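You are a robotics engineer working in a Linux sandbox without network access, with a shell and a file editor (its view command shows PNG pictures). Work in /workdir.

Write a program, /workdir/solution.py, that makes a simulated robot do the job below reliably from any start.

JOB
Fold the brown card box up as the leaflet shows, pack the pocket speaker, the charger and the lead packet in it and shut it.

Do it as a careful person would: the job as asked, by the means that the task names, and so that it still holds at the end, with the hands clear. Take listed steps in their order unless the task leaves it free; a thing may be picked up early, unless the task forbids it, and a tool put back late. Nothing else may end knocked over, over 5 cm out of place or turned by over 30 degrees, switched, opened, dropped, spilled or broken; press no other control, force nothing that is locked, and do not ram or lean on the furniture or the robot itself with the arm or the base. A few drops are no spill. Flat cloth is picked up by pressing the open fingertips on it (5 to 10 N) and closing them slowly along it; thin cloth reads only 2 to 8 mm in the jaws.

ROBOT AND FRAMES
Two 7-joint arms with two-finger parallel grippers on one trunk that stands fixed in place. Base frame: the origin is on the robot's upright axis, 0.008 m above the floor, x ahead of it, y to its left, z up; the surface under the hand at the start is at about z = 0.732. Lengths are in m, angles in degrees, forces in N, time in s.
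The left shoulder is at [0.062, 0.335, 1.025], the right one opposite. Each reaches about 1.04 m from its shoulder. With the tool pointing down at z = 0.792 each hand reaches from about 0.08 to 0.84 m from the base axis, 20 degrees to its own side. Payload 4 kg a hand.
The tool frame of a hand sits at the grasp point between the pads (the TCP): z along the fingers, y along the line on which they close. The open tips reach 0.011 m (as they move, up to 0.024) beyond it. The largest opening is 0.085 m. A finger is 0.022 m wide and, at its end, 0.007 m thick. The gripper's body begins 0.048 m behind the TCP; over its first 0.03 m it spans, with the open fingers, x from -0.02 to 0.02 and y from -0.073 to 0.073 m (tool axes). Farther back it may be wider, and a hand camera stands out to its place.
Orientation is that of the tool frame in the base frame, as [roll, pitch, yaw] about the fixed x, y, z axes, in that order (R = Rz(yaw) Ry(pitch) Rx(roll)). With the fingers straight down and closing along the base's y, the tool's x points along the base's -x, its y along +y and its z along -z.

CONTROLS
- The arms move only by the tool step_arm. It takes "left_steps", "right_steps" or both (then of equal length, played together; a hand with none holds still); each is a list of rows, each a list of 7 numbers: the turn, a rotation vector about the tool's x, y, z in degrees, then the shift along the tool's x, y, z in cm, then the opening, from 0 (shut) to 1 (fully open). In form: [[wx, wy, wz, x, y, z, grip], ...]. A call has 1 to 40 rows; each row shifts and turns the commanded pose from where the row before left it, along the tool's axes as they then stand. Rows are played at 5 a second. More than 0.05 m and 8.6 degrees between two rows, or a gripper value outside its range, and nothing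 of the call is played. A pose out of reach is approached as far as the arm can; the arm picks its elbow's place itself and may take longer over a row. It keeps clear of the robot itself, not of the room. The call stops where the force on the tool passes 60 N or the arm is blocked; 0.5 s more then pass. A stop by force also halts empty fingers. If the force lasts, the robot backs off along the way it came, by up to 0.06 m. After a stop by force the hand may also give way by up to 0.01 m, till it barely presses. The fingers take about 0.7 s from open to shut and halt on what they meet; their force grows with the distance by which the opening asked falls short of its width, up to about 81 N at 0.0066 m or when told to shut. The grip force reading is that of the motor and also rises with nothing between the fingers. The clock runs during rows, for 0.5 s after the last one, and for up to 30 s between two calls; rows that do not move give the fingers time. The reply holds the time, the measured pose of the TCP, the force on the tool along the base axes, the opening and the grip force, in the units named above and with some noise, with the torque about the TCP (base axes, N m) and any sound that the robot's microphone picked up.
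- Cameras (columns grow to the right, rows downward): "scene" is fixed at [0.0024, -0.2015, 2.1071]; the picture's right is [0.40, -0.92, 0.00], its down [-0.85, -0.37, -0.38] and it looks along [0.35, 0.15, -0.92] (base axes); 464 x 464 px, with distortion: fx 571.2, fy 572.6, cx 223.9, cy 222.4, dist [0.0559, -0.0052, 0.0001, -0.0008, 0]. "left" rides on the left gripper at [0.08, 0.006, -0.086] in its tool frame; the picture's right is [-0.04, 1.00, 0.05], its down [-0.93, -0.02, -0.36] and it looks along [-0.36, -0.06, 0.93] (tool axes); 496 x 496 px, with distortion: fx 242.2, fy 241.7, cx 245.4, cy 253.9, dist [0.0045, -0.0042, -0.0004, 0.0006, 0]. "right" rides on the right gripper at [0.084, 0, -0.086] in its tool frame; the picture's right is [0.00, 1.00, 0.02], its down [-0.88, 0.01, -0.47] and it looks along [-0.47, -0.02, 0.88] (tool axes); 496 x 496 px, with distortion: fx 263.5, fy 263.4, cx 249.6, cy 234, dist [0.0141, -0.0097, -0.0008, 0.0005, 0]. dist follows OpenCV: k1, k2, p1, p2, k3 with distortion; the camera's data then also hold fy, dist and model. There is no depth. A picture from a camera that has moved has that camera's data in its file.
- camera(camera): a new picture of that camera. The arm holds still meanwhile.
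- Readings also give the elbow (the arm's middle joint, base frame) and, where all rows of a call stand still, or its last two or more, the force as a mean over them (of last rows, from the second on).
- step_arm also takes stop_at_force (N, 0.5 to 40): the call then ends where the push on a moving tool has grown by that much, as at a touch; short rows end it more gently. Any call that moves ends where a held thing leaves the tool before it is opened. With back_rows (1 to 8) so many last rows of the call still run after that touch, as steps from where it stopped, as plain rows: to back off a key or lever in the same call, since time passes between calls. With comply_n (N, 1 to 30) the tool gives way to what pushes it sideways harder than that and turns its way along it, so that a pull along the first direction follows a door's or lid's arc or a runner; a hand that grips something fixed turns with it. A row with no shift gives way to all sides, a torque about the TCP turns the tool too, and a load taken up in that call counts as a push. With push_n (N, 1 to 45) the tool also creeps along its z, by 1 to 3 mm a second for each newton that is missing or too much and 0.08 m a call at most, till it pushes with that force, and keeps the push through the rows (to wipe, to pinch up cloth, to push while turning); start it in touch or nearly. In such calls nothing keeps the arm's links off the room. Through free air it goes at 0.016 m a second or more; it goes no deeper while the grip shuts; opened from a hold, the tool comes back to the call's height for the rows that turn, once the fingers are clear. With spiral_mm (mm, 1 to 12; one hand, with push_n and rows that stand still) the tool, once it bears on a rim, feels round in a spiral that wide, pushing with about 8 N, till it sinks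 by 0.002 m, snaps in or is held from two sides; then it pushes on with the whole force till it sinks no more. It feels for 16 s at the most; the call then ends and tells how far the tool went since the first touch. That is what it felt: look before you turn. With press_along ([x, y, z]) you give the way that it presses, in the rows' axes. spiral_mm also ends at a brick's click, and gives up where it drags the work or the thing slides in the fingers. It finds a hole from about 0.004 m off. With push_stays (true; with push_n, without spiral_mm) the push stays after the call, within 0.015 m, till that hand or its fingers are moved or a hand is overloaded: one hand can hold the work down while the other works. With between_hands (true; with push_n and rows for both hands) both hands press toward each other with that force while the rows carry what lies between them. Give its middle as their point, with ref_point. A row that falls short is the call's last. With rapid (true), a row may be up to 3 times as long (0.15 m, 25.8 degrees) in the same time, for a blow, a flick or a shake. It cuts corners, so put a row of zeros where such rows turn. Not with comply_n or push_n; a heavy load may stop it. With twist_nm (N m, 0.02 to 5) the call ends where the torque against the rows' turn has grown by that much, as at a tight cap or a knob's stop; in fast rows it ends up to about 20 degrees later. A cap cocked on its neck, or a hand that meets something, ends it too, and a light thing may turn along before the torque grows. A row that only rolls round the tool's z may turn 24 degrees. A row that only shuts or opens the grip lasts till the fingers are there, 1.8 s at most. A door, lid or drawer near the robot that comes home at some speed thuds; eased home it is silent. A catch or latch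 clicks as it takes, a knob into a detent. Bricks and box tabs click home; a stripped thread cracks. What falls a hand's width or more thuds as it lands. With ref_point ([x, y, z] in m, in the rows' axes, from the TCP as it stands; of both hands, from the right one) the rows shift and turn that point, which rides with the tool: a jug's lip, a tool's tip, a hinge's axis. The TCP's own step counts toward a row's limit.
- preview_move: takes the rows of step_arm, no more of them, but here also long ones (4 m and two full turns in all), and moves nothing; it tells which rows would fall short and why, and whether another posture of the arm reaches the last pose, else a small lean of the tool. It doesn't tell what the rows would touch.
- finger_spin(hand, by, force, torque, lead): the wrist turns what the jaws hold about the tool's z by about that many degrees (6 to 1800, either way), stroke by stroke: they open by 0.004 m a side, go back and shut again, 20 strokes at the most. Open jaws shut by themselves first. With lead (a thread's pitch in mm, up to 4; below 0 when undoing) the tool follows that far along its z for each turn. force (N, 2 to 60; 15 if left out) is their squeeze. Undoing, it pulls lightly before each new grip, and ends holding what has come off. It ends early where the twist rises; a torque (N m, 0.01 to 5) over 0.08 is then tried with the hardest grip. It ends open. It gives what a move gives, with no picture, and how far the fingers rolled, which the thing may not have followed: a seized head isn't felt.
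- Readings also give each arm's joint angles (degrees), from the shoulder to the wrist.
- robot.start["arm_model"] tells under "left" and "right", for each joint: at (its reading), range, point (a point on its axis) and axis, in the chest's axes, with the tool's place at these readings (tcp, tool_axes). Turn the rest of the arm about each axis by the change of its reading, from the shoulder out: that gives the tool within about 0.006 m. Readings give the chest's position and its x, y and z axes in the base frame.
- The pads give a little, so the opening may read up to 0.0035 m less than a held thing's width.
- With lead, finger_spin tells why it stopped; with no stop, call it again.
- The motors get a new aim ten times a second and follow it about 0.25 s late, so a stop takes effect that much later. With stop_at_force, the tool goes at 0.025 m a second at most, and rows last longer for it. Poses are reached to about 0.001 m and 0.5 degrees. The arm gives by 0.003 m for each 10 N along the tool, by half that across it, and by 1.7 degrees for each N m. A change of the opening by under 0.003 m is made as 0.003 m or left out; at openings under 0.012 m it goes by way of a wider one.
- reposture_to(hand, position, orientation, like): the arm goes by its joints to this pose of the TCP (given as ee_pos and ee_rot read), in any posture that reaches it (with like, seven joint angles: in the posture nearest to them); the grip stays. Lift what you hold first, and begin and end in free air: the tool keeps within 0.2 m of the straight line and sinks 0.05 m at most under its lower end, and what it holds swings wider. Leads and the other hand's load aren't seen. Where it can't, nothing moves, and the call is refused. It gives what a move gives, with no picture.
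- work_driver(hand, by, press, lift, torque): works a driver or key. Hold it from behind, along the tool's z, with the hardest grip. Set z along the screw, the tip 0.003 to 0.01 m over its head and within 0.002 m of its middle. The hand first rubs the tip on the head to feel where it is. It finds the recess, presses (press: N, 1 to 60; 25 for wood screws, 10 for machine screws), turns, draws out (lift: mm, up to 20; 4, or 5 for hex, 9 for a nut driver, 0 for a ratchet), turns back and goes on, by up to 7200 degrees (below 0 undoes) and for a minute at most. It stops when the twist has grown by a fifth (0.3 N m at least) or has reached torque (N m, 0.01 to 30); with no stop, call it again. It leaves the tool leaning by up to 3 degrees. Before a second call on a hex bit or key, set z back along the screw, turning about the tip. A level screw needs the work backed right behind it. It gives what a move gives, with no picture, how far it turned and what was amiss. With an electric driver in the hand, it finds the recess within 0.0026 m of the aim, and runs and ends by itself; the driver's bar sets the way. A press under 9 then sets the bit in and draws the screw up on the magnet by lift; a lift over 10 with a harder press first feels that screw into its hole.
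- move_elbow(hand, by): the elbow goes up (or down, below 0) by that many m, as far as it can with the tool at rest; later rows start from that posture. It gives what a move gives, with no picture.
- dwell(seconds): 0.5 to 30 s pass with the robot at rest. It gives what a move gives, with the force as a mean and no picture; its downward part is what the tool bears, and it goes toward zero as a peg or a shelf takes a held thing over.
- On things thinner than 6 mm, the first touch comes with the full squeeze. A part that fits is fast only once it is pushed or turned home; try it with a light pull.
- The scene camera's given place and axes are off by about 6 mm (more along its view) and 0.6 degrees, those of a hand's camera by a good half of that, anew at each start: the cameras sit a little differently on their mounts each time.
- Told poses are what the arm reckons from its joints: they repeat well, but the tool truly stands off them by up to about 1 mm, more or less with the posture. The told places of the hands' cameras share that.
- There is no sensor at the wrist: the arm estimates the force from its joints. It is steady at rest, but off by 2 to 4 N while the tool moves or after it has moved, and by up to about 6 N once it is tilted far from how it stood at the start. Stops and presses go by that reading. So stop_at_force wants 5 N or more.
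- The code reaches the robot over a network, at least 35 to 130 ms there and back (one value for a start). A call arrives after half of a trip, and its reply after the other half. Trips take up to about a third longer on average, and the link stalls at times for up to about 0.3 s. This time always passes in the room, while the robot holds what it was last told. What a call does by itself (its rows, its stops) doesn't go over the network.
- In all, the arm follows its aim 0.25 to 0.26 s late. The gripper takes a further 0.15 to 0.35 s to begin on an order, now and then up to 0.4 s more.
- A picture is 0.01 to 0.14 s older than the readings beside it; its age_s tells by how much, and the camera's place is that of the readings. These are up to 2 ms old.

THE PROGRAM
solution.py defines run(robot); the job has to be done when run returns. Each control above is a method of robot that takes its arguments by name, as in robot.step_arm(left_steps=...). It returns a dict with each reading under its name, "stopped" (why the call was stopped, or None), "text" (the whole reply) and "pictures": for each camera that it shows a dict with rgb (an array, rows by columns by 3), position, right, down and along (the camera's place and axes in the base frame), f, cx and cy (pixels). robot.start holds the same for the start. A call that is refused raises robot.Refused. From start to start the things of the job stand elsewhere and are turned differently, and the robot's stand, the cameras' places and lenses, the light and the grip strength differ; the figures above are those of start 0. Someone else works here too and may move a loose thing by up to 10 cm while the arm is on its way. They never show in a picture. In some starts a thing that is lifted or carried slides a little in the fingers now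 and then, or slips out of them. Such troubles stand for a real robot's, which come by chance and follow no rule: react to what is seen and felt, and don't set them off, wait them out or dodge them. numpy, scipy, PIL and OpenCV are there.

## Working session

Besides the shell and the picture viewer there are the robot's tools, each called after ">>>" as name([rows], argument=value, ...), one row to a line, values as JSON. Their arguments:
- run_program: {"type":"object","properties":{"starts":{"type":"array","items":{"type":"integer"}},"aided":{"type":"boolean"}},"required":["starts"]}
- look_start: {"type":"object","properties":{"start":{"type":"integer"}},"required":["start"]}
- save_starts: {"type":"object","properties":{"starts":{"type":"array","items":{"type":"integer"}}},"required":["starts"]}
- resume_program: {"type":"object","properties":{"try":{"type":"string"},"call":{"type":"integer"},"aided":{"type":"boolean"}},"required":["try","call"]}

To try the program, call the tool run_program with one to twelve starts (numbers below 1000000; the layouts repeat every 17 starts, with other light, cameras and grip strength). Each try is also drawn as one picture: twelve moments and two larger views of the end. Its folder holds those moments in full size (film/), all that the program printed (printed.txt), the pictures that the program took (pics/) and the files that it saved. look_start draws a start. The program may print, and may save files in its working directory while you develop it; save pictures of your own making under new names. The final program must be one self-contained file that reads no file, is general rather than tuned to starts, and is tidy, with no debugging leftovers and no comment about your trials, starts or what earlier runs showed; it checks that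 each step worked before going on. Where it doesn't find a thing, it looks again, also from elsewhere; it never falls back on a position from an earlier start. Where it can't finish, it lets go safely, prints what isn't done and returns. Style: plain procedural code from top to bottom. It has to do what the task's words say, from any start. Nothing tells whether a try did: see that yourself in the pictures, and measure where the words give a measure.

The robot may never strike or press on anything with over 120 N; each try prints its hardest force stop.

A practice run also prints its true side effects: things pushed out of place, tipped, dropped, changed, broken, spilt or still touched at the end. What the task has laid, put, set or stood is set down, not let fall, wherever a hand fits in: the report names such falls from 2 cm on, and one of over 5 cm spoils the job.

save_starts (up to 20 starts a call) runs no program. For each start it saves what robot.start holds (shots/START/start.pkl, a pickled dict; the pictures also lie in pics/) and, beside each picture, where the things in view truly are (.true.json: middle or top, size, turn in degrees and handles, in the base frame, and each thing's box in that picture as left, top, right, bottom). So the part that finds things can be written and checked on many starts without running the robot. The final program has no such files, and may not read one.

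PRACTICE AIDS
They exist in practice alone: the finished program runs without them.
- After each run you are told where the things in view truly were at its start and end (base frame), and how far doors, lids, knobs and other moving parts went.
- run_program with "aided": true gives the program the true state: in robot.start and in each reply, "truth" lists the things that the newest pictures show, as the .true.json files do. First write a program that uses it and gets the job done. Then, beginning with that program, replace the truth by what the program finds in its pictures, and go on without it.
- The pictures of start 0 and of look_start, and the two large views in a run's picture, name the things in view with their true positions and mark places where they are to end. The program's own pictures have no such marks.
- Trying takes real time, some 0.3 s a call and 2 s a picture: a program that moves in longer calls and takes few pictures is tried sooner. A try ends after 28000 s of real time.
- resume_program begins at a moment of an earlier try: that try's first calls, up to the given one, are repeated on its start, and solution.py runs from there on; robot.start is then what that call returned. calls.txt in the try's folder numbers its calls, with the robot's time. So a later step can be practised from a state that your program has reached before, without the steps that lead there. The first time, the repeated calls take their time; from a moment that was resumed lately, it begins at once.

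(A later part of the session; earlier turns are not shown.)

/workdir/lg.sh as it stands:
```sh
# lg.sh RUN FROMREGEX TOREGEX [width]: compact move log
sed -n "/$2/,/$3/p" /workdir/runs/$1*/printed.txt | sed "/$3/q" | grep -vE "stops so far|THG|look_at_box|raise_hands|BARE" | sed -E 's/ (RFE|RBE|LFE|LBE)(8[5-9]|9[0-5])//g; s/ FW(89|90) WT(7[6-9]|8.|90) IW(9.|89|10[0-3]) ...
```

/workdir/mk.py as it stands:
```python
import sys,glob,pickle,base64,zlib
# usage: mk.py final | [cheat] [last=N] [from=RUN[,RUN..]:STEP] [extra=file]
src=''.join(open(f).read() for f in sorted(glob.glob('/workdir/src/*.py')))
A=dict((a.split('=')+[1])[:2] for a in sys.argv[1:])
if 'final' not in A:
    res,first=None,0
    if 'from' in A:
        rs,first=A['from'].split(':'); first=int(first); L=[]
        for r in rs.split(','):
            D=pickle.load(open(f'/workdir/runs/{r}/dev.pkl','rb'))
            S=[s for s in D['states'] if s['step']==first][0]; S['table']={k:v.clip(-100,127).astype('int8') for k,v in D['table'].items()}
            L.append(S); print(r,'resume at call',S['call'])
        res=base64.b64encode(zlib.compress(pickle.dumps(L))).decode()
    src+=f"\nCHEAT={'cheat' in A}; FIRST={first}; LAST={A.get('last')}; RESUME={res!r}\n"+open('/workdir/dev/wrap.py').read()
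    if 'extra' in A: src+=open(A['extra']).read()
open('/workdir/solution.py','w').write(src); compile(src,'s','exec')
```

>>> resume_program(try="083_start150", call=160, aided=true)

```text
start 150: the program ran to its end; ended at 449 s after 59 calls; force stops 0; side effects: none; picture: runs/085_start150/film.png
truly, at the start (base frame, m): brown card box middle [0.548, -0.146, 0.742], turned -83.0 degrees; pocket speaker middle [0.374, 0.043, 0.75], turned 81.0 degrees; brown card box inside top [0.55, -0.145, 0.743], turned -83.0 degrees; charger middle [0.539, 0.088, 0.75], turned 34.0 degrees; lead packet middle [0.424, -0.332, 0.749], turned 0.0 degrees; brown card box left side middle [0.535, -0.037, 0.742], turned to 0.0 degrees (shut 90.0, open 0.0); brown card box left back ear middle [0.613, -0.028, 0.742], turned to 0.0 degrees (shut 90.0, open 0.0); brown card box left front ear middle [0.454, -0.047, 0.742], turned to -0.0 degrees (shut 90.0, open 0.0); brown card box right front ear middle [0.479, -0.263, 0.742], turned to -0.0 degrees (shut 90.0, open 0.0); brown card box left lid wing middle [0.691, -0.03, 0.742], turned to 0.0 degrees (shut 90.0, open 0.0); brown card box right side middle [0.561, -0.254, 0.742], turned to 0.0 degrees (shut 90.0, open 0.0); leaflet middle [0.589, -0.573, 0.873], turned -106.0 degrees; brown card box inner wall middle [0.418, -0.161, 0.742], turned to 0.0 degrees (shut 90.0, open 0.0); brown card box wall top middle [0.443, -0.158, 0.742], turned to -0.0 degrees (shut 90.0, open 0.0); brown card box front wall middle [0.469, -0.155, 0.742], turned to -0.0 degrees (shut 90.0, open 0.0); brown card box right back ear middle [0.639, -0.245, 0.742], turned to 0.0 degrees (shut 90.0, open 0.0)
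truly, at the end (base frame, m): brown card box middle [0.446, -0.034, 0.742], turned -82.0 degrees; pocket speaker middle [0.45, 0.23, 0.75], turned 81.0 degrees; brown card box inside top [0.447, -0.034, 0.743], turned -82.0 degrees; charger middle [0.569, 0.21, 0.75], turned 34.0 degrees; lead packet middle [0.424, -0.332, 0.749], turned 0.0 degrees; brown card box right side middle [0.457, -0.12, 0.764], turned to 89.7 degrees (shut 90.0, open 0.0); brown card box left side middle [0.434, 0.052, 0.764], turned to 90.3 degrees (shut 90.0, open 0.0); brown card box left back ear middle [0.491, 0.034, 0.764], turned to 88.4 degrees (shut 90.0, open 0.0); brown card box right back ear middle [0.507, -0.088, 0.764], turned to 89.0 degrees (shut 90.0, open 0.0); brown card box wall top middle [0.393, -0.041, 0.787], turned to 92.3 degrees (shut 90.0, open 0.0); brown card box inner wall middle [0.396, -0.041, 0.764], turned to 86.8 degrees (shut 90.0, open 0.0); brown card box front wall middle [0.389, -0.042, 0.764], turned to 89.4 degrees (shut 90.0, open 0.0); brown card box left lid wing middle [0.587, 0.084, 0.742], turned to 0.4 degrees (shut 90.0, open 0.0); brown card box back wall middle [0.524, -0.024, 0.742], turned to 0.0 degrees (shut 90.0, open 0.0); brown card box right lid wing middle [0.613, -0.111, 0.742], turned to 0.1 degrees (shut 90.0, open 0.0); brown card box lid middle [0.598, -0.014, 0.742], turned to -0.0 degrees (shut 90.0, open 0.0)
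truly, parts that move: brown card box left side turns from 90 (shut) to 0 (open) degrees: 0 at the start, 0 to 91.6 on the way, 90.3 at the end; brown card box left back ear turns from 90 (shut) to 0 (open) degrees: 0 at the start, 0 to 89.1 on the way, 88.4 at the end; brown card box left front ear turns from 90 (shut) to 0 (open) degrees: -0 at the start, -0 to 101.7 on the way, 89.6 at the end; brown card box right front ear turns from 90 (shut) to 0 (open) degrees: -0 at the start, -0 to 92.5 on the way, 89.6 at the end; brown card box left lid wing turns from 90 (shut) to 0 (open) degrees: 0 at the start, 0 to 0.4 on the way, 0.4 at the end; brown card box right side turns from 90 (shut) to 0 (open) degrees: 0 at the start, 0 to 91.4 on the way, 89.7 at the end; brown card box inner wall turns from 90 (shut) to 0 (open) degrees: 0 at the start, -1.7 to 123.9 on the way, 86.8 at the end; brown card box wall top turns from 90 (shut) to 0 (open) degrees: -0 at the start, -0 to 93.7 on the way, 92.3 at the end
```

```bash
cd /workdir && ./lg.sh 085_start150 'step 6' 'step 7' 165 | sed -n '17,42p'
```

```text
184 352 fold:1262 R[36 -42 36] e[0 -1 -1] F[-2 0 0] w36.5/4 | FW88 WT12 IW103 RS82 err[0.5 -0.9 0.2 0.3]
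185 355 fold:1263 R[36 -45 23] e[0 -1 -18] F[5 -9 36] w27.9/12 | FW91 WT33 IW113 RS85 err[-0.5 -0.8 0.2 0.3]
186 358 fold:1264 R[36 -53 20] e[0 0 -10] F[3 -6 19] w9.1/81 | FW91 WT55 IW124 RS87 err[-0.5 -0.8 0.2 0.3]
188 362 fold:1311 L[-87 12 75] e[0 0 0] F[-2 1 0] w30.0/0 R[34 -47 20] e[2 -5 -10] F[-2 2 15] w9.1/81 | FW91 WT58 IW121 RS88 err[-1.2 6.2 1.2 -0.7] t1
forced; trying again
190 386 let:349 L[-86 28 135] e[0 0 0] F[0 2 1] w50.0/0 R[34 -47 81] e[0 -1 -1] F[0 1 1] w30.0/2 | FW84 WT40 IW92 BW1 RS87 LS87 err[-0.8 -7.8 41.2 0.3] t11
>> 192 ['heard: thud']
LOC 194 [0.68, 0.94] 445 -33 278 err[-0.6 -0.2 0.2 0.2] t0 FW48/78 WT60/33 IW43/70 RS81/80 LS81/80 0.6s
195 396 fold:1300 L[-91 12 19] e[-1 0 1] F[-1 1 1] w36.5/0 R[60 -109 151] e[0 -1 -1] F[0 -1 1] w85.0/0 | FW51 WT33 IW70 LID-1 RS80 LS80 err[-0.6 -0.2 0.2 0.2]
198 398 fold:1302 L[-87 12 20] e[0 0 0] F[0 1 0] w2.9/79 | FW51 WT33 IW70 RS80 err[-0.6 -0.2 0.2 0.2]
200 401 push:1256 R[36 -68 51] e[0 0 -1] F[-2 0 1] w85.0/0 | FW51 WT33 IW70 RS80 err[-0.6 -0.2 0.2 0.2]
201 405 push:1257 R[36 -39 53] e[0 0 -1] F[1 -2 0] w43.5/1 | FW88 WT31 IW67 RS80 err[-0.5 0.8 0.2 0.2]
202 408 fold:1262 R[35 -42 37] e[0 0 -2] F[1 0 2] w36.9/1 | FW86 WT35 IW80 RS82 err[-0.6 -0.2 0.2 0.2]
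203 411 fold:1263 R[35 -45 7] e[0 0 -2] F[-1 1 5] w25.6/2 | FW89 WT48 IW110 RS86 err[-0.6 -0.2 0.2 0.2]
204 418 fold:1264 R[36 -53 10] e[0 0 0] F[-1 -1 -2] w9.1/30 | FW91 WT59 IW121 RS88 LS92 err[0.4 -0.4 4.2 0.2] t2
206 423 fold:1311 L[-87 12 76] e[0 0 -1] F[-2 1 0] w30.0/0 | FW91 WT59 IW120 RS88 LS92 err[-0.6 -0.2 5.2 0.2] t2
207 426 lock:1281 L[-60 -52 60] e[0 0 0] F[-1 -1 -1] w0.0/66 | FW91 WT59 IW120 RS88 LS92 err[0.4 -0.4 5.2 0.2] t2
208 428 lock:1283 L[-59 -52 54] e[0 0 -13] F[-6 -5 28] w0.0/74 R[37 -53 8] e[-1 0 1] F[1 3 -5] w9.1/30 | FW91 WT60 IW120 RS88 LS92 err[1.4 -0.5 3.2 0.2] t2
209 430 lock:1284 R[35 -52 12] e[1 -1 -2] F[-2 1 2] w10.8/4 L[-57 -51 53] e[-2 -1 -11] F[-1 -3 23] w0.0/74 | FW90 WT70 IW108 RS88 LS91 err[1.4 -0.5 0.2 0.2]
210 432 lock:1283 L[-57 -51 53] e[-2 -1 -14] F[-1 -5 27] w0.0/74 R[35 -53 12] e[1 0 -3] F[-2 0 2] w9.1/56 | FW90 WT70 IW110 RS88 err[1.5 0.5 0.2 0.2]
>> 211 ['heard: click, click']
211 433 lock:1284 R[36 -53 11] e[0 0 -1] F[0 1 -2] w9.7/5 L[-57 -50 52] e[-2 -2 -13] F[-2 -5 25] w0.0/75 | err[1.5 0.5 0.2 0.2]
212 435 lock:1289 L[-57 -50 52] e[-2 -2 -16] F[-3 -5 29] w0.0/75 R[36 -53 11] e[0 0 -1] F[1 0 0] w14.1/0 | FW91 WT82 IW98 err[1.5 0.5 0.2 0.2]
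213 436 bear:318 L[-57 -50 51] e[-2 -2 -21] F[-7 -7 42] w0.0/75 | FW91 WT89 IW91 err[1.5 0.5 0.2 0.2]
215 446 fold:1313 L[-87 -49 121] e[0 -1 0] F[-1 -1 -2] w0.0/66 R[36 -53 111] e[0 0 -1] F[0 1 0] w30.0/0 | FW89 WT92 IW87 err[1.5 0.5 0.2 0.2]
LOC 219 [0.96] 447 -34 277 err[-0.5 -1.1 0.2 0.5] t0 FW88/89 WT80/92 IW100/87 RS92/90 LS91/90 0.2s
```

```bash
cd /workdir && python3 mk.py final && wc solution.py && awk 'length>120' solution.py | head && python3 -m pyflakes solution.py 2>&1 | head; grep -n -i 'debug\|truth\|trial\|cheat\|open(\|imwrite\|forced' solution.py | head -20
```

```text
 1601  9449 73948 solution.py
python3.13: No module named pyflakes
525:        values = least_squares(lambda trial: np.append(misses(trial), (trial - start) * weights), values,
```

```bash
cd /workdir && cat mk.py && diff -r src keep/src_083 | head -120
```

```text
import sys,glob,pickle,base64,zlib
# usage: mk.py final | [cheat] [last=N] [from=RUN[,RUN..]:STEP] [extra=file]
src=''.join(open(f).read() for f in sorted(glob.glob('/workdir/src/*.py')))
A=dict((a.split('=')+[1])[:2] for a in sys.argv[1:])
if 'final' not in A:
    res,first=None,0
    if 'from' in A:
        rs,first=A['from'].split(':'); first=int(first); L=[]
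        for r in rs.split(','):
            D=pickle.load(open(f'/workdir/runs/{r}/dev.pkl','rb'))
            S=[s for s in D['states'] if s['step']==first][0]; S['table']={k:v.clip(-100,127).astype('int8') for k,v in D['table'].items()}
            L.append(S); print(r,'resume at call',S['call'])
        res=base64.b64encode(zlib.compress(pickle.dumps(L))).decode()
    src+=f"\nCHEAT={'cheat' in A}; FIRST={first}; LAST={A.get('last')}; RESUME={res!r}\n"+open('/workdir/dev/wrap.py').read()
    if 'extra' in A: src+=open(A['extra']).read()
open('/workdir/solution.py','w').write(src); compile(src,'s','exec')
diff -r src/70_fold.py keep/src_083/70_fold.py
203,208d202
< def push_front_wall_up():
<     """Set a front wall that has sprung out upright with one finger, and bring the other over its bent inner wall."""
<     glide({RIGHT: [astride(-30, 130, OPEN, 28, 40), astride(-30, 70, OPEN, 28, 20)]})
<     move({RIGHT: [astride(16, 82, OPEN, 28, 5), astride(-20, 62, 43, 28)]})
< 
< 
215d208
<     expect({"wall top": 60})
255c248
<     if box["folds"]["wall top"] < 50:
---
>     if box["folds"]["wall top"] + box["folds"]["inner wall"] < 90:
258c251
<         push_front_wall_up()
---
>         glide({RIGHT: [astride(-24, 120, OPEN, 14, 40), astride(-24, 52, OPEN, 14, 20)]})
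```

>>> run_program(starts=[170,171,172,173,174,175,176,177,178,179,180,181], aided=false)

```text
start 170: the program ran to its end; ended at 679 s after 356 calls; force stops 0; side effects: none; picture: runs/086_start170/film.png
truly, at the start (base frame, m): brown card box middle [0.373, 0.158, 0.734], turned -114.0 degrees; pocket speaker middle [0.613, 0.419, 0.742], turned 80.0 degrees; brown card box inside top [0.375, 0.158, 0.735], turned -114.0 degrees; charger middle [0.446, 0.357, 0.743], turned 79.0 degrees; lead packet middle [0.393, -0.126, 0.741], turned 163.0 degrees; brown card box right back ear middle [0.401, 0.027, 0.734], turned to 0.0 degrees (shut 90.0, open 0.0); brown card box right side middle [0.329, 0.058, 0.734], turned to 0.0 degrees (shut 90.0, open 0.0); brown card box right lid wing middle [0.476, 0.006, 0.734], turned to 0.0 degrees (shut 90.0, open 0.0); brown card box back wall middle [0.446, 0.126, 0.734], turned to -0.0 degrees (shut 90.0, open 0.0); brown card box right front ear middle [0.254, 0.091, 0.734], turned to -0.0 degrees (shut 90.0, open 0.0); brown card box lid middle [0.514, 0.097, 0.734], turned to -0.0 degrees (shut 90.0, open 0.0); brown card box front wall middle [0.3, 0.19, 0.734], turned to -0.0 degrees (shut 90.0, open 0.0); brown card box lid flap middle [0.577, 0.069, 0.734], turned to 0.0 degrees (shut 90.0, open 0.0); brown card box wall top middle [0.277, 0.2, 0.734], turned to -0.0 degrees (shut 90.0, open 0.0); brown card box inner wall middle [0.253, 0.211, 0.734], turned to -0.0 degrees (shut 90.0, open 0.0); brown card box left back ear middle [0.489, 0.227, 0.734], turned to 0.0 degrees (shut 90.0, open 0.0)
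truly, at the end (base frame, m): brown card box left lid wing middle [0.44, 0.341, 0.763], turned to 91.0 degrees (shut 90.0, open 0.0); brown card box right lid wing middle [0.417, 0.181, 0.763], turned to 96.1 degrees (shut 90.0, open 0.0); brown card box left side middle [0.437, 0.346, 0.756], turned to 89.6 degrees (shut 90.0, open 0.0); brown card box right back ear middle [0.468, 0.192, 0.756], turned to 89.4 degrees (shut 90.0, open 0.0); brown card box right side middle [0.412, 0.175, 0.756], turned to 89.7 degrees (shut 90.0, open 0.0); brown card box lid middle [0.431, 0.26, 0.779], turned to 92.4 degrees (shut 90.0, open 0.0); brown card box wall top middle [0.371, 0.269, 0.778], turned to 93.7 degrees (shut 90.0, open 0.0); brown card box back wall middle [0.481, 0.252, 0.756], turned to 87.2 degrees (shut 90.0, open 0.0); brown card box lid flap middle [0.379, 0.267, 0.761], turned to 87.1 degrees (shut 90.0, open 0.0); brown card box inner wall middle [0.375, 0.268, 0.756], turned to 85.3 degrees (shut 90.0, open 0.0); brown card box front wall middle [0.368, 0.269, 0.756], turned to 89.4 degrees (shut 90.0, open 0.0); leaflet middle [0.657, -0.23, 0.865], turned -84.0 degrees
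truly, parts that move: brown card box right back ear turns from 90 (shut) to 0 (open) degrees: 0 at the start, -1.6 to 151.7 on the way, 89.4 at the end; brown card box right side turns from 90 (shut) to 0 (open) degrees: 0 at the start, 0 to 135.1 on the way, 89.7 at the end; brown card box right lid wing turns from 90 (shut) to 0 (open) degrees: 0 at the start, 0 to 163.5 on the way, 96.1 at the end; brown card box back wall turns from 90 (shut) to 0 (open) degrees: -0 at the start, -0.3 to 90.5 on the way, 87.2 at the end; brown card box right front ear turns from 90 (shut) to 0 (open) degrees: -0 at the start, -1.6 to 153.2 on the way, 89.6 at the end; brown card box lid turns from 90 (shut) to 0 (open) degrees: -0 at the start, -0.5 to 92.4 on the way, 92.4 at the end; brown card box front wall turns from 90 (shut) to 0 (open) degrees: -0 at the start, -0 to 90.6 on the way, 89.4 at the end; brown card box lid flap turns from 90 (shut) to 0 (open) degrees: 0 at the start, -1.9 to 117.8 on the way, 87.1 at the end
The box is folded, packed and shut.

start 171: the program ran to its end; ended at 757 s after 417 calls; force stops 0; side effects: none; picture: runs/086_start171/film.png
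truly, at the start (base frame, m): brown card box middle [0.501, -0.023, 0.75], turned -72.0 degrees; pocket speaker middle [0.687, 0.281, 0.759], turned -144.0 degrees; brown card box inside top [0.503, -0.022, 0.752], turned -72.0 degrees; charger middle [0.509, -0.279, 0.759], turned -149.0 degrees; lead packet middle [0.613, 0.22, 0.759], turned 75.0 degrees; brown card box right side middle [0.535, -0.127, 0.75], turned to 0.0 degrees (shut 90.0, open 0.0); brown card box right front ear middle [0.457, -0.152, 0.75], turned to -0.0 degrees (shut 90.0, open 0.0); brown card box right back ear middle [0.609, -0.102, 0.75], turned to 0.0 degrees (shut 90.0, open 0.0); brown card box front wall middle [0.426, -0.047, 0.75], turned to -0.0 degrees (shut 90.0, open 0.0); brown card box wall top middle [0.401, -0.055, 0.75], turned to -0.0 degrees (shut 90.0, open 0.0); brown card box left back ear middle [0.542, 0.105, 0.75], turned to 0.0 degrees (shut 90.0, open 0.0); brown card box left side middle [0.467, 0.081, 0.75], turned to 0.0 degrees (shut 90.0, open 0.0); brown card box inner wall middle [0.377, -0.063, 0.75], turned to -0.0 degrees (shut 90.0, open 0.0); brown card box back wall middle [0.576, 0.001, 0.75], turned to -0.0 degrees (shut 90.0, open 0.0); brown card box right lid wing middle [0.679, -0.068, 0.75], turned to 0.0 degrees (shut 90.0, open 0.0); brown card box left lid wing middle [0.619, 0.118, 0.75], turned to 0.0 degrees (shut 90.0, open 0.0)
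truly, at the end (base frame, m): brown card box right lid wing middle [0.515, 0.009, 0.779], turned to 94.1 degrees (shut 90.0, open 0.0); brown card box left lid wing middle [0.504, 0.171, 0.779], turned to 93.9 degrees (shut 90.0, open 0.0); brown card box right side middle [0.511, 0.003, 0.773], turned to 89.7 degrees (shut 90.0, open 0.0); brown card box left side middle [0.499, 0.176, 0.773], turned to 90.0 degrees (shut 90.0, open 0.0); brown card box lid middle [0.512, 0.09, 0.795], turned to 92.9 degrees (shut 90.0, open 0.0); brown card box wall top middle [0.452, 0.086, 0.795], turned to 93.9 degrees (shut 90.0, open 0.0); brown card box back wall middle [0.563, 0.094, 0.773], turned to 87.2 degrees (shut 90.0, open 0.0); brown card box lid flap middle [0.46, 0.086, 0.777], turned to 86.6 degrees (shut 90.0, open 0.0); brown card box inner wall middle [0.455, 0.086, 0.773], turned to 85.1 degrees (shut 90.0, open 0.0); brown card box front wall middle [0.448, 0.085, 0.773], turned to 89.4 degrees (shut 90.0, open 0.0); leaflet middle [0.766, -0.371, 0.882], turned -87.0 degrees
truly, parts that move: brown card box right side turns from 90 (shut) to 0 (open) degrees: 0 at the start, 0 to 134.9 on the way, 89.7 at the end; brown card box right front ear turns from 90 (shut) to 0 (open) degrees: -0 at the start, -1.3 to 154.6 on the way, 89.6 at the end; brown card box right back ear turns from 90 (shut) to 0 (open) degrees: 0 at the start, -1.3 to 150.5 on the way, 88.3 at the end; brown card box front wall turns from 90 (shut) to 0 (open) degrees: -0 at the start, -0 to 90.7 on the way, 89.4 at the end; brown card box wall top turns from 90 (shut) to 0 (open) degrees: -0 at the start, -0 to 97.5 on the way, 93.9 at the end; brown card box left back ear turns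 from 90 (shut) to 0 (open) degrees: 0 at the start, -2.5 to 152.4 on the way, 89.4 at the end; brown card box left side turns from 90 (shut) to 0 (open) degrees: 0 at the start, 0 to 135.6 on the way, 90 at the end; brown card box inner wall turns from 90 (shut) to 0 (open) degrees: -0 at the start, -4.6 to 108.5 on the way, 85.1 at the end
The box is folded, packed and shut.

start 172: the program ran to its end; ended at 714 s after 386 calls; force stops 0; side effects: none; picture: runs/086_start172/film.png
truly, at the start (base frame, m): brown card box middle [0.522, -0.073, 0.739], turned -73.0 degrees; pocket speaker middle [0.576, -0.282, 0.747], turned 86.0 degrees; brown card box inside top [0.523, -0.072, 0.74], turned -73.0 degrees; charger middle [0.408, 0.163, 0.747], turned 19.0 degrees; lead packet middle [0.563, 0.164, 0.746], turned 63.0 degrees; brown card box left back ear middle [0.565, 0.055, 0.739], turned to 0.0 degrees (shut 90.0, open 0.0); brown card box left side middle [0.489, 0.032, 0.739], turned to 0.0 degrees (shut 90.0, open 0.0); brown card box right front ear middle [0.476, -0.201, 0.739], turned to -0.0 degrees (shut 90.0, open 0.0); brown card box wall top middle [0.421, -0.104, 0.739], turned to -0.0 degrees (shut 90.0, open 0.0); brown card box inner wall middle [0.397, -0.111, 0.739], turned to 0.0 degrees (shut 90.0, open 0.0); brown card box front wall middle [0.446, -0.096, 0.739], turned to -0.0 degrees (shut 90.0, open 0.0); brown card box left lid wing middle [0.641, 0.067, 0.739], turned to 0.0 degrees (shut 90.0, open 0.0); brown card box right side middle [0.554, -0.177, 0.739], turned to 0.0 degrees (shut 90.0, open 0.0); brown card box left front ear middle [0.411, 0.007, 0.739], turned to -0.0 degrees (shut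 90.0, open 0.0); brown card box right back ear middle [0.629, -0.154, 0.739], turned to 0.0 degrees (shut 90.0, open 0.0); brown card box back wall middle [0.597, -0.049, 0.739], turned to -0.0 degrees (shut 90.0, open 0.0)
truly, at the end (base frame, m): brown card box right lid wing middle [0.506, -0.04, 0.768], turned to 92.9 degrees (shut 90.0, open 0.0); brown card box left lid wing middle [0.494, 0.122, 0.768], turned to 92.9 degrees (shut 90.0, open 0.0); brown card box right side middle [0.502, -0.046, 0.761], turned to 89.4 degrees (shut 90.0, open 0.0); brown card box left side middle [0.489, 0.127, 0.761], turned to 89.8 degrees (shut 90.0, open 0.0); brown card box lid middle [0.503, 0.041, 0.784], turned to 92.3 degrees (shut 90.0, open 0.0); brown card box wall top middle [0.442, 0.037, 0.784], turned to 90.7 degrees (shut 90.0, open 0.0); brown card box back wall middle [0.553, 0.045, 0.761], turned to 87.2 degrees (shut 90.0, open 0.0); brown card box lid flap middle [0.45, 0.038, 0.766], turned to 87.1 degrees (shut 90.0, open 0.0); brown card box inner wall middle [0.446, 0.037, 0.761], turned to 88.4 degrees (shut 90.0, open 0.0); brown card box front wall middle [0.439, 0.037, 0.761], turned to 89.3 degrees (shut 90.0, open 0.0); leaflet middle [0.743, -0.426, 0.87], turned -95.0 degrees
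truly, parts that move: brown card box left back ear turns from 90 (shut) to 0 (open) degrees: 0 at the start, -2.1 to 152.6 on the way, 89.4 at the end; brown card box left side turns from 90 (shut) to 0 (open) degrees: 0 at the start, 0 to 135.4 on the way, 89.8 at the end; brown card box right front ear turns from 90 (shut) to 0 (open) degrees: -0 at the start, -3.3 to 154.5 on the way, 89.6 at the end; brown card box wall top turns from 90 (shut) to 0 (open) degrees: -0 at the start, -0 to 97.5 on the way, 90.7 at the end; brown card box inner wall turns from 90 (shut) to 0 (open) degrees: 0 at the start, -7.7 to 108.7 on the way, 88.4 at the end; brown card box front wall turns from 90 (shut) to 0 (open) degrees: -0 at the start, -0 to 90.7 on the way, 89.3 at the end; brown card box left lid wing turns from 90 (shut) to 0 (open) degrees: 0 at the start, -0.3 to 158.2 on the way, 92.9 at the end; brown card box right side turns from 90 (shut) to 0 (open) degrees: 0 at the start, 0 to 136 on the way, 89.4 at the end
The box is folded, packed and shut.

start 173: the program ran to its end; ended at 758 s after 406 calls; force stops 0; side effects: none; picture: runs/086_start173/film.png
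truly, at the start (base frame, m): brown card box middle [0.368, 0.115, 0.743], turned -79.0 degrees; pocket speaker middle [0.352, 0.42, 0.752], turned 169.0 degrees; brown card box inside top [0.37, 0.115, 0.745], turned -79.0 degrees; charger middle [0.384, -0.169, 0.751], turned 139.0 degrees; lead packet middle [0.541, 0.297, 0.751], turned -149.0 degrees; brown card box right side middle [0.389, 0.008, 0.743], turned to 0.0 degrees (shut 90.0, open 0.0); brown card box left lid wing middle [0.502, 0.241, 0.743], turned to 0.0 degrees (shut 90.0, open 0.0); brown card box right front ear middle [0.309, -0.008, 0.743], turned to -0.0 degrees (shut 90.0, open 0.0); brown card box left back ear middle [0.424, 0.237, 0.743], turned to 0.0 degrees (shut 90.0, open 0.0); brown card box right back ear middle [0.466, 0.023, 0.743], turned to 0.0 degrees (shut 90.0, open 0.0); brown card box front wall middle [0.29, 0.099, 0.743], turned to -0.0 degrees (shut 90.0, open 0.0); brown card box left side middle [0.347, 0.222, 0.743], turned to 0.0 degrees (shut 90.0, open 0.0); brown card box wall top middle [0.265, 0.094, 0.743], turned to -0.0 degrees (shut 90.0, open 0.0); brown card box inner wall middle [0.24, 0.09, 0.743], turned to 0.0 degrees (shut 90.0, open 0.0); brown card box back wall middle [0.446, 0.13, 0.743], turned to -0.0 degrees (shut 90.0, open 0.0); brown card box right lid wing middle [0.54, 0.049, 0.743], turned to 0.0 degrees (shut 90.0, open 0.0)
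truly, at the end (base frame, m): brown card box right lid wing middle [0.423, 0.143, 0.774], turned to 94.4 degrees (shut 90.0, open 0.0); brown card box left lid wing middle [0.415, 0.305, 0.773], turned to 92.8 degrees (shut 90.0, open 0.0); brown card box right side middle [0.419, 0.137, 0.766], turned to 89.7 degrees (shut 90.0, open 0.0); brown card box left side middle [0.41, 0.31, 0.766], turned to 89.6 degrees (shut 90.0, open 0.0); brown card box lid middle [0.422, 0.224, 0.79], turned to 91.5 degrees (shut 90.0, open 0.0); brown card box back wall middle [0.472, 0.226, 0.766], turned to 87.1 degrees (shut 90.0, open 0.0); brown card box wall top middle [0.361, 0.221, 0.788], turned to 93.9 degrees (shut 90.0, open 0.0); brown card box lid flap middle [0.369, 0.221, 0.773], turned to 87.7 degrees (shut 90.0, open 0.0); brown card box inner wall middle [0.365, 0.221, 0.766], turned to 85.2 degrees (shut 90.0, open 0.0); brown card box front wall middle [0.358, 0.221, 0.766], turned to 89.4 degrees (shut 90.0, open 0.0)
truly, parts that move: brown card box right side turns from 90 (shut) to 0 (open) degrees: 0 at the start, 0 to 133.6 on the way, 89.7 at the end; brown card box left lid wing turns from 90 (shut) to 0 (open) degrees: 0 at the start, -0.5 to 157.7 on the way, 92.8 at the end; brown card box right front ear turns from 90 (shut) to 0 (open) degrees: -0 at the start, -0 to 152.5 on the way, 89.6 at the end; brown card box left back ear turns from 90 (shut) to 0 (open) degrees: 0 at the start, -3.7 to 151.4 on the way, 89.3 at the end; brown card box right back ear turns from 90 (shut) to 0 (open) degrees: 0 at the start, 0 to 151.8 on the way, 89.4 at the end; brown card box front wall turns from 90 (shut) to 0 (open) degrees: -0 at the start, -0 to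 90.7 on the way, 89.4 at the end; brown card box left side turns from 90 (shut) to 0 (open) degrees: 0 at the start, 0 to 136.2 on the way, 89.6 at the end; brown card box wall top turns from 90 (shut) to 0 (open) degrees: -0 at the start, -0 to 97.5 on the way, 93.9 at the end
The box is folded, packed and shut.

start 174: the program ran to its end; ended at 731 s after 388 calls; force stops 0; side effects: none; picture: runs/086_start174/film.png
truly, at the start (base frame, m): brown card box middle [0.455, -0.12, 0.75], turned -90.0 degrees; pocket speaker middle [0.477, -0.316, 0.759], turned 159.0 degrees; brown card box inside top [0.456, -0.12, 0.752], turned -90.0 degrees; charger middle [0.417, 0.074, 0.759], turned -78.0 degrees; lead packet middle [0.46, 0.143, 0.758], turned 138.0 degrees; brown card box right side middle [0.455, -0.229, 0.75], turned to 0.0 degrees (shut 90.0, open 0.0); brown card box right back ear middle [0.533, -0.229, 0.75], turned to 0.0 degrees (shut 90.0, open 0.0); brown card box right front ear middle [0.373, -0.229, 0.75], turned to -0.0 degrees (shut 90.0, open 0.0); brown card box right lid wing middle [0.61, -0.218, 0.75], turned to 0.0 degrees (shut 90.0, open 0.0); brown card box back wall middle [0.534, -0.12, 0.75], turned to -0.0 degrees (shut 90.0, open 0.0); brown card box front wall middle [0.375, -0.12, 0.75], turned to -0.0 degrees (shut 90.0, open 0.0); brown card box wall top middle [0.35, -0.12, 0.75], turned to -0.0 degrees (shut 90.0, open 0.0); leaflet middle [0.595, -0.553, 0.881], turned -100.0 degrees; brown card box inner wall middle [0.324, -0.12, 0.75], turned to -0.0 degrees (shut 90.0, open 0.0); brown card box left side middle [0.455, -0.011, 0.75], turned to 0.0 degrees (shut 90.0, open 0.0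); brown card box lid middle [0.608, -0.12, 0.75], turned to -0.0 degrees (shut 90.0, open 0.0)
truly, at the end (base frame, m): brown card box right lid wing middle [0.498, -0.104, 0.778], turned to 92.6 degrees (shut 90.0, open 0.0); brown card box left lid wing middle [0.491, 0.058, 0.778], turned to 91.8 degrees (shut 90.0, open 0.0); brown card box right side middle [0.493, -0.11, 0.773], turned to 89.7 degrees (shut 90.0, open 0.0); brown card box left side middle [0.486, 0.063, 0.773], turned to 90.7 degrees (shut 90.0, open 0.0); brown card box lid middle [0.497, -0.023, 0.794], turned to 93.6 degrees (shut 90.0, open 0.0); brown card box wall top middle [0.436, -0.026, 0.795], turned to 93.7 degrees (shut 90.0, open 0.0); brown card box back wall middle [0.547, -0.021, 0.773], turned to 87.3 degrees (shut 90.0, open 0.0); brown card box lid flap middle [0.444, -0.025, 0.776], turned to 86.0 degrees (shut 90.0, open 0.0); brown card box inner wall middle [0.44, -0.025, 0.773], turned to 85.4 degrees (shut 90.0, open 0.0); brown card box front wall middle [0.433, -0.026, 0.773], turned to 89.4 degrees (shut 90.0, open 0.0); leaflet middle [0.595, -0.553, 0.881], turned -100.0 degrees
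truly, parts that move: brown card box right side turns from 90 (shut) to 0 (open) degrees: 0 at the start, 0 to 135.1 on the way, 89.7 at the end; brown card box right back ear turns from 90 (shut) to 0 (open) degrees: 0 at the start, -1.6 to 153.4 on the way, 89.4 at the end; brown card box right front ear turns from 90 (shut) to 0 (open) degrees: -0 at the start, -1.6 to 153.3 on the way, 89.6 at the end; brown card box right lid wing turns from 90 (shut) to 0 (open) degrees: 0 at the start, 0 to 158.6 on the way, 92.6 at the end; brown card box back wall turns from 90 (shut) to 0 (open) degrees: -0 at the start, -0.4 to 90.5 on the way, 87.3 at the end; brown card box front wall turns from 90 (shut) to 0 (open) degrees: -0 at the start, -0 to 90.7 on the way, 89.4 at the end; brown card box wall top turns from 90 (shut) to 0 (open) degrees: -0 at the start, -0 to 97.6 on the way, 93.7 at the end; brown card box inner wall turns from 90 (shut) to 0 (open) degrees: -0 at the start, -7.9 to 108.2 on the way, 85.4 at the end
The box is folded, packed and shut.

start 175: the program ran to its end; ended at 901 s after 525 calls; force stops 0; side effects: none; picture: runs/086_start175/film.png
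truly, at the start (base frame, m): brown card box middle [0.541, -0.096, 0.735], turned 100.0 degrees; pocket speaker middle [0.643, 0.076, 0.743], turned 144.0 degrees; brown card box inside top [0.54, -0.096, 0.736], turned 100.0 degrees; charger middle [0.464, 0.148, 0.743], turned -159.0 degrees; lead packet middle [0.326, -0.302, 0.743], turned -171.0 degrees; leaflet middle [0.539, -0.53, 0.866], turned -86.0 degrees; brown card box left back ear middle [0.483, -0.217, 0.735], turned to 0.0 degrees (shut 90.0, open 0.0); brown card box right side middle [0.522, 0.012, 0.735], turned to 0.0 degrees (shut 90.0, open 0.0); brown card box left side middle [0.56, -0.203, 0.735], turned to 0.0 degrees (shut 90.0, open 0.0); brown card box right front ear middle [0.603, 0.026, 0.735], turned to -0.0 degrees (shut 90.0, open 0.0); brown card box left lid wing middle [0.405, -0.219, 0.735], turned to 0.0 degrees (shut 90.0, open 0.0); brown card box right back ear middle [0.445, -0.002, 0.735], turned to 0.0 degrees (shut 90.0, open 0.0); brown card box left front ear middle [0.641, -0.189, 0.735], turned to -0.0 degrees (shut 90.0, open 0.0); brown card box right lid wing middle [0.371, -0.026, 0.735], turned to 0.0 degrees (shut 90.0, open 0.0); brown card box back wall middle [0.463, -0.109, 0.735], turned to -0.0 degrees (shut 90.0, open 0.0); brown card box front wall middle [0.62, -0.082, 0.735], turned to -0.0 degrees (shut 90.0, open 0.0)
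truly, at the end (base frame, m): brown card box middle [0.476, 0.03, 0.735], turned -93.0 degrees; pocket speaker middle [0.485, 0.071, 0.746], turned 112.0 degrees; brown card box inside top [0.478, 0.03, 0.736], turned -93.0 degrees; charger middle [0.478, -0.026, 0.746], turned -93.0 degrees; lead packet middle [0.482, 0.012, 0.746], turned -93.0 degrees; leaflet middle [0.539, -0.53, 0.866], turned -86.0 degrees; brown card box left lid wing middle [0.617, 0.104, 0.795], turned to 93.7 degrees (shut 90.0, open 0.0); brown card box left side middle [0.48, 0.117, 0.758], turned to 89.5 degrees (shut 90.0, open 0.0); brown card box left back ear middle [0.533, 0.089, 0.758], turned to 87.7 degrees (shut 90.0, open 0.0)
truly, parts that move: brown card box left back ear turns from 90 (shut) to 0 (open) degrees: 0 at the start, -1.5 to 150.4 on the way, 87.7 at the end; brown card box right side turns from 90 (shut) to 0 (open) degrees: 0 at the start, 0 to 136.3 on the way, 89.5 at the end; brown card box left side turns from 90 (shut) to 0 (open) degrees: 0 at the start, 0 to 135 on the way, 89.5 at the end; brown card box right front ear turns from 90 (shut) to 0 (open) degrees: -0 at the start, -3.8 to 158.8 on the way, 89.6 at the end; brown card box left lid wing turns from 90 (shut) to 0 (open) degrees: 0 at the start, 0 to 160.2 on the way, 93.7 at the end; brown card box right back ear turns from 90 (shut) to 0 (open) degrees: 0 at the start, -3.8 to 155.1 on the way, 90.7 at the end; brown card box left front ear turns from 90 (shut) to 0 (open) degrees: -0 at the start, -1.5 to 154.2 on the way, 89.6 at the end; brown card box right lid wing turns from 90 (shut) to 0 (open) degrees: 0 at the start, 0 to 152.1 on the way, 89.2 at the end
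the lead packet is not in the box; trying again
the lead packet is not to be found; trying again
the lead packet is not to be found; trying again
the lead packet is not to be found; trying again
the lead packet is not to be found; trying again
Stopped, as the lead packet is not to be found. Not done: packing the lead packet, shutting the box

start 176: the program ran to its end; ended at 750 s after 386 calls; force stops 0; side effects: none; picture: runs/086_start176/film.png
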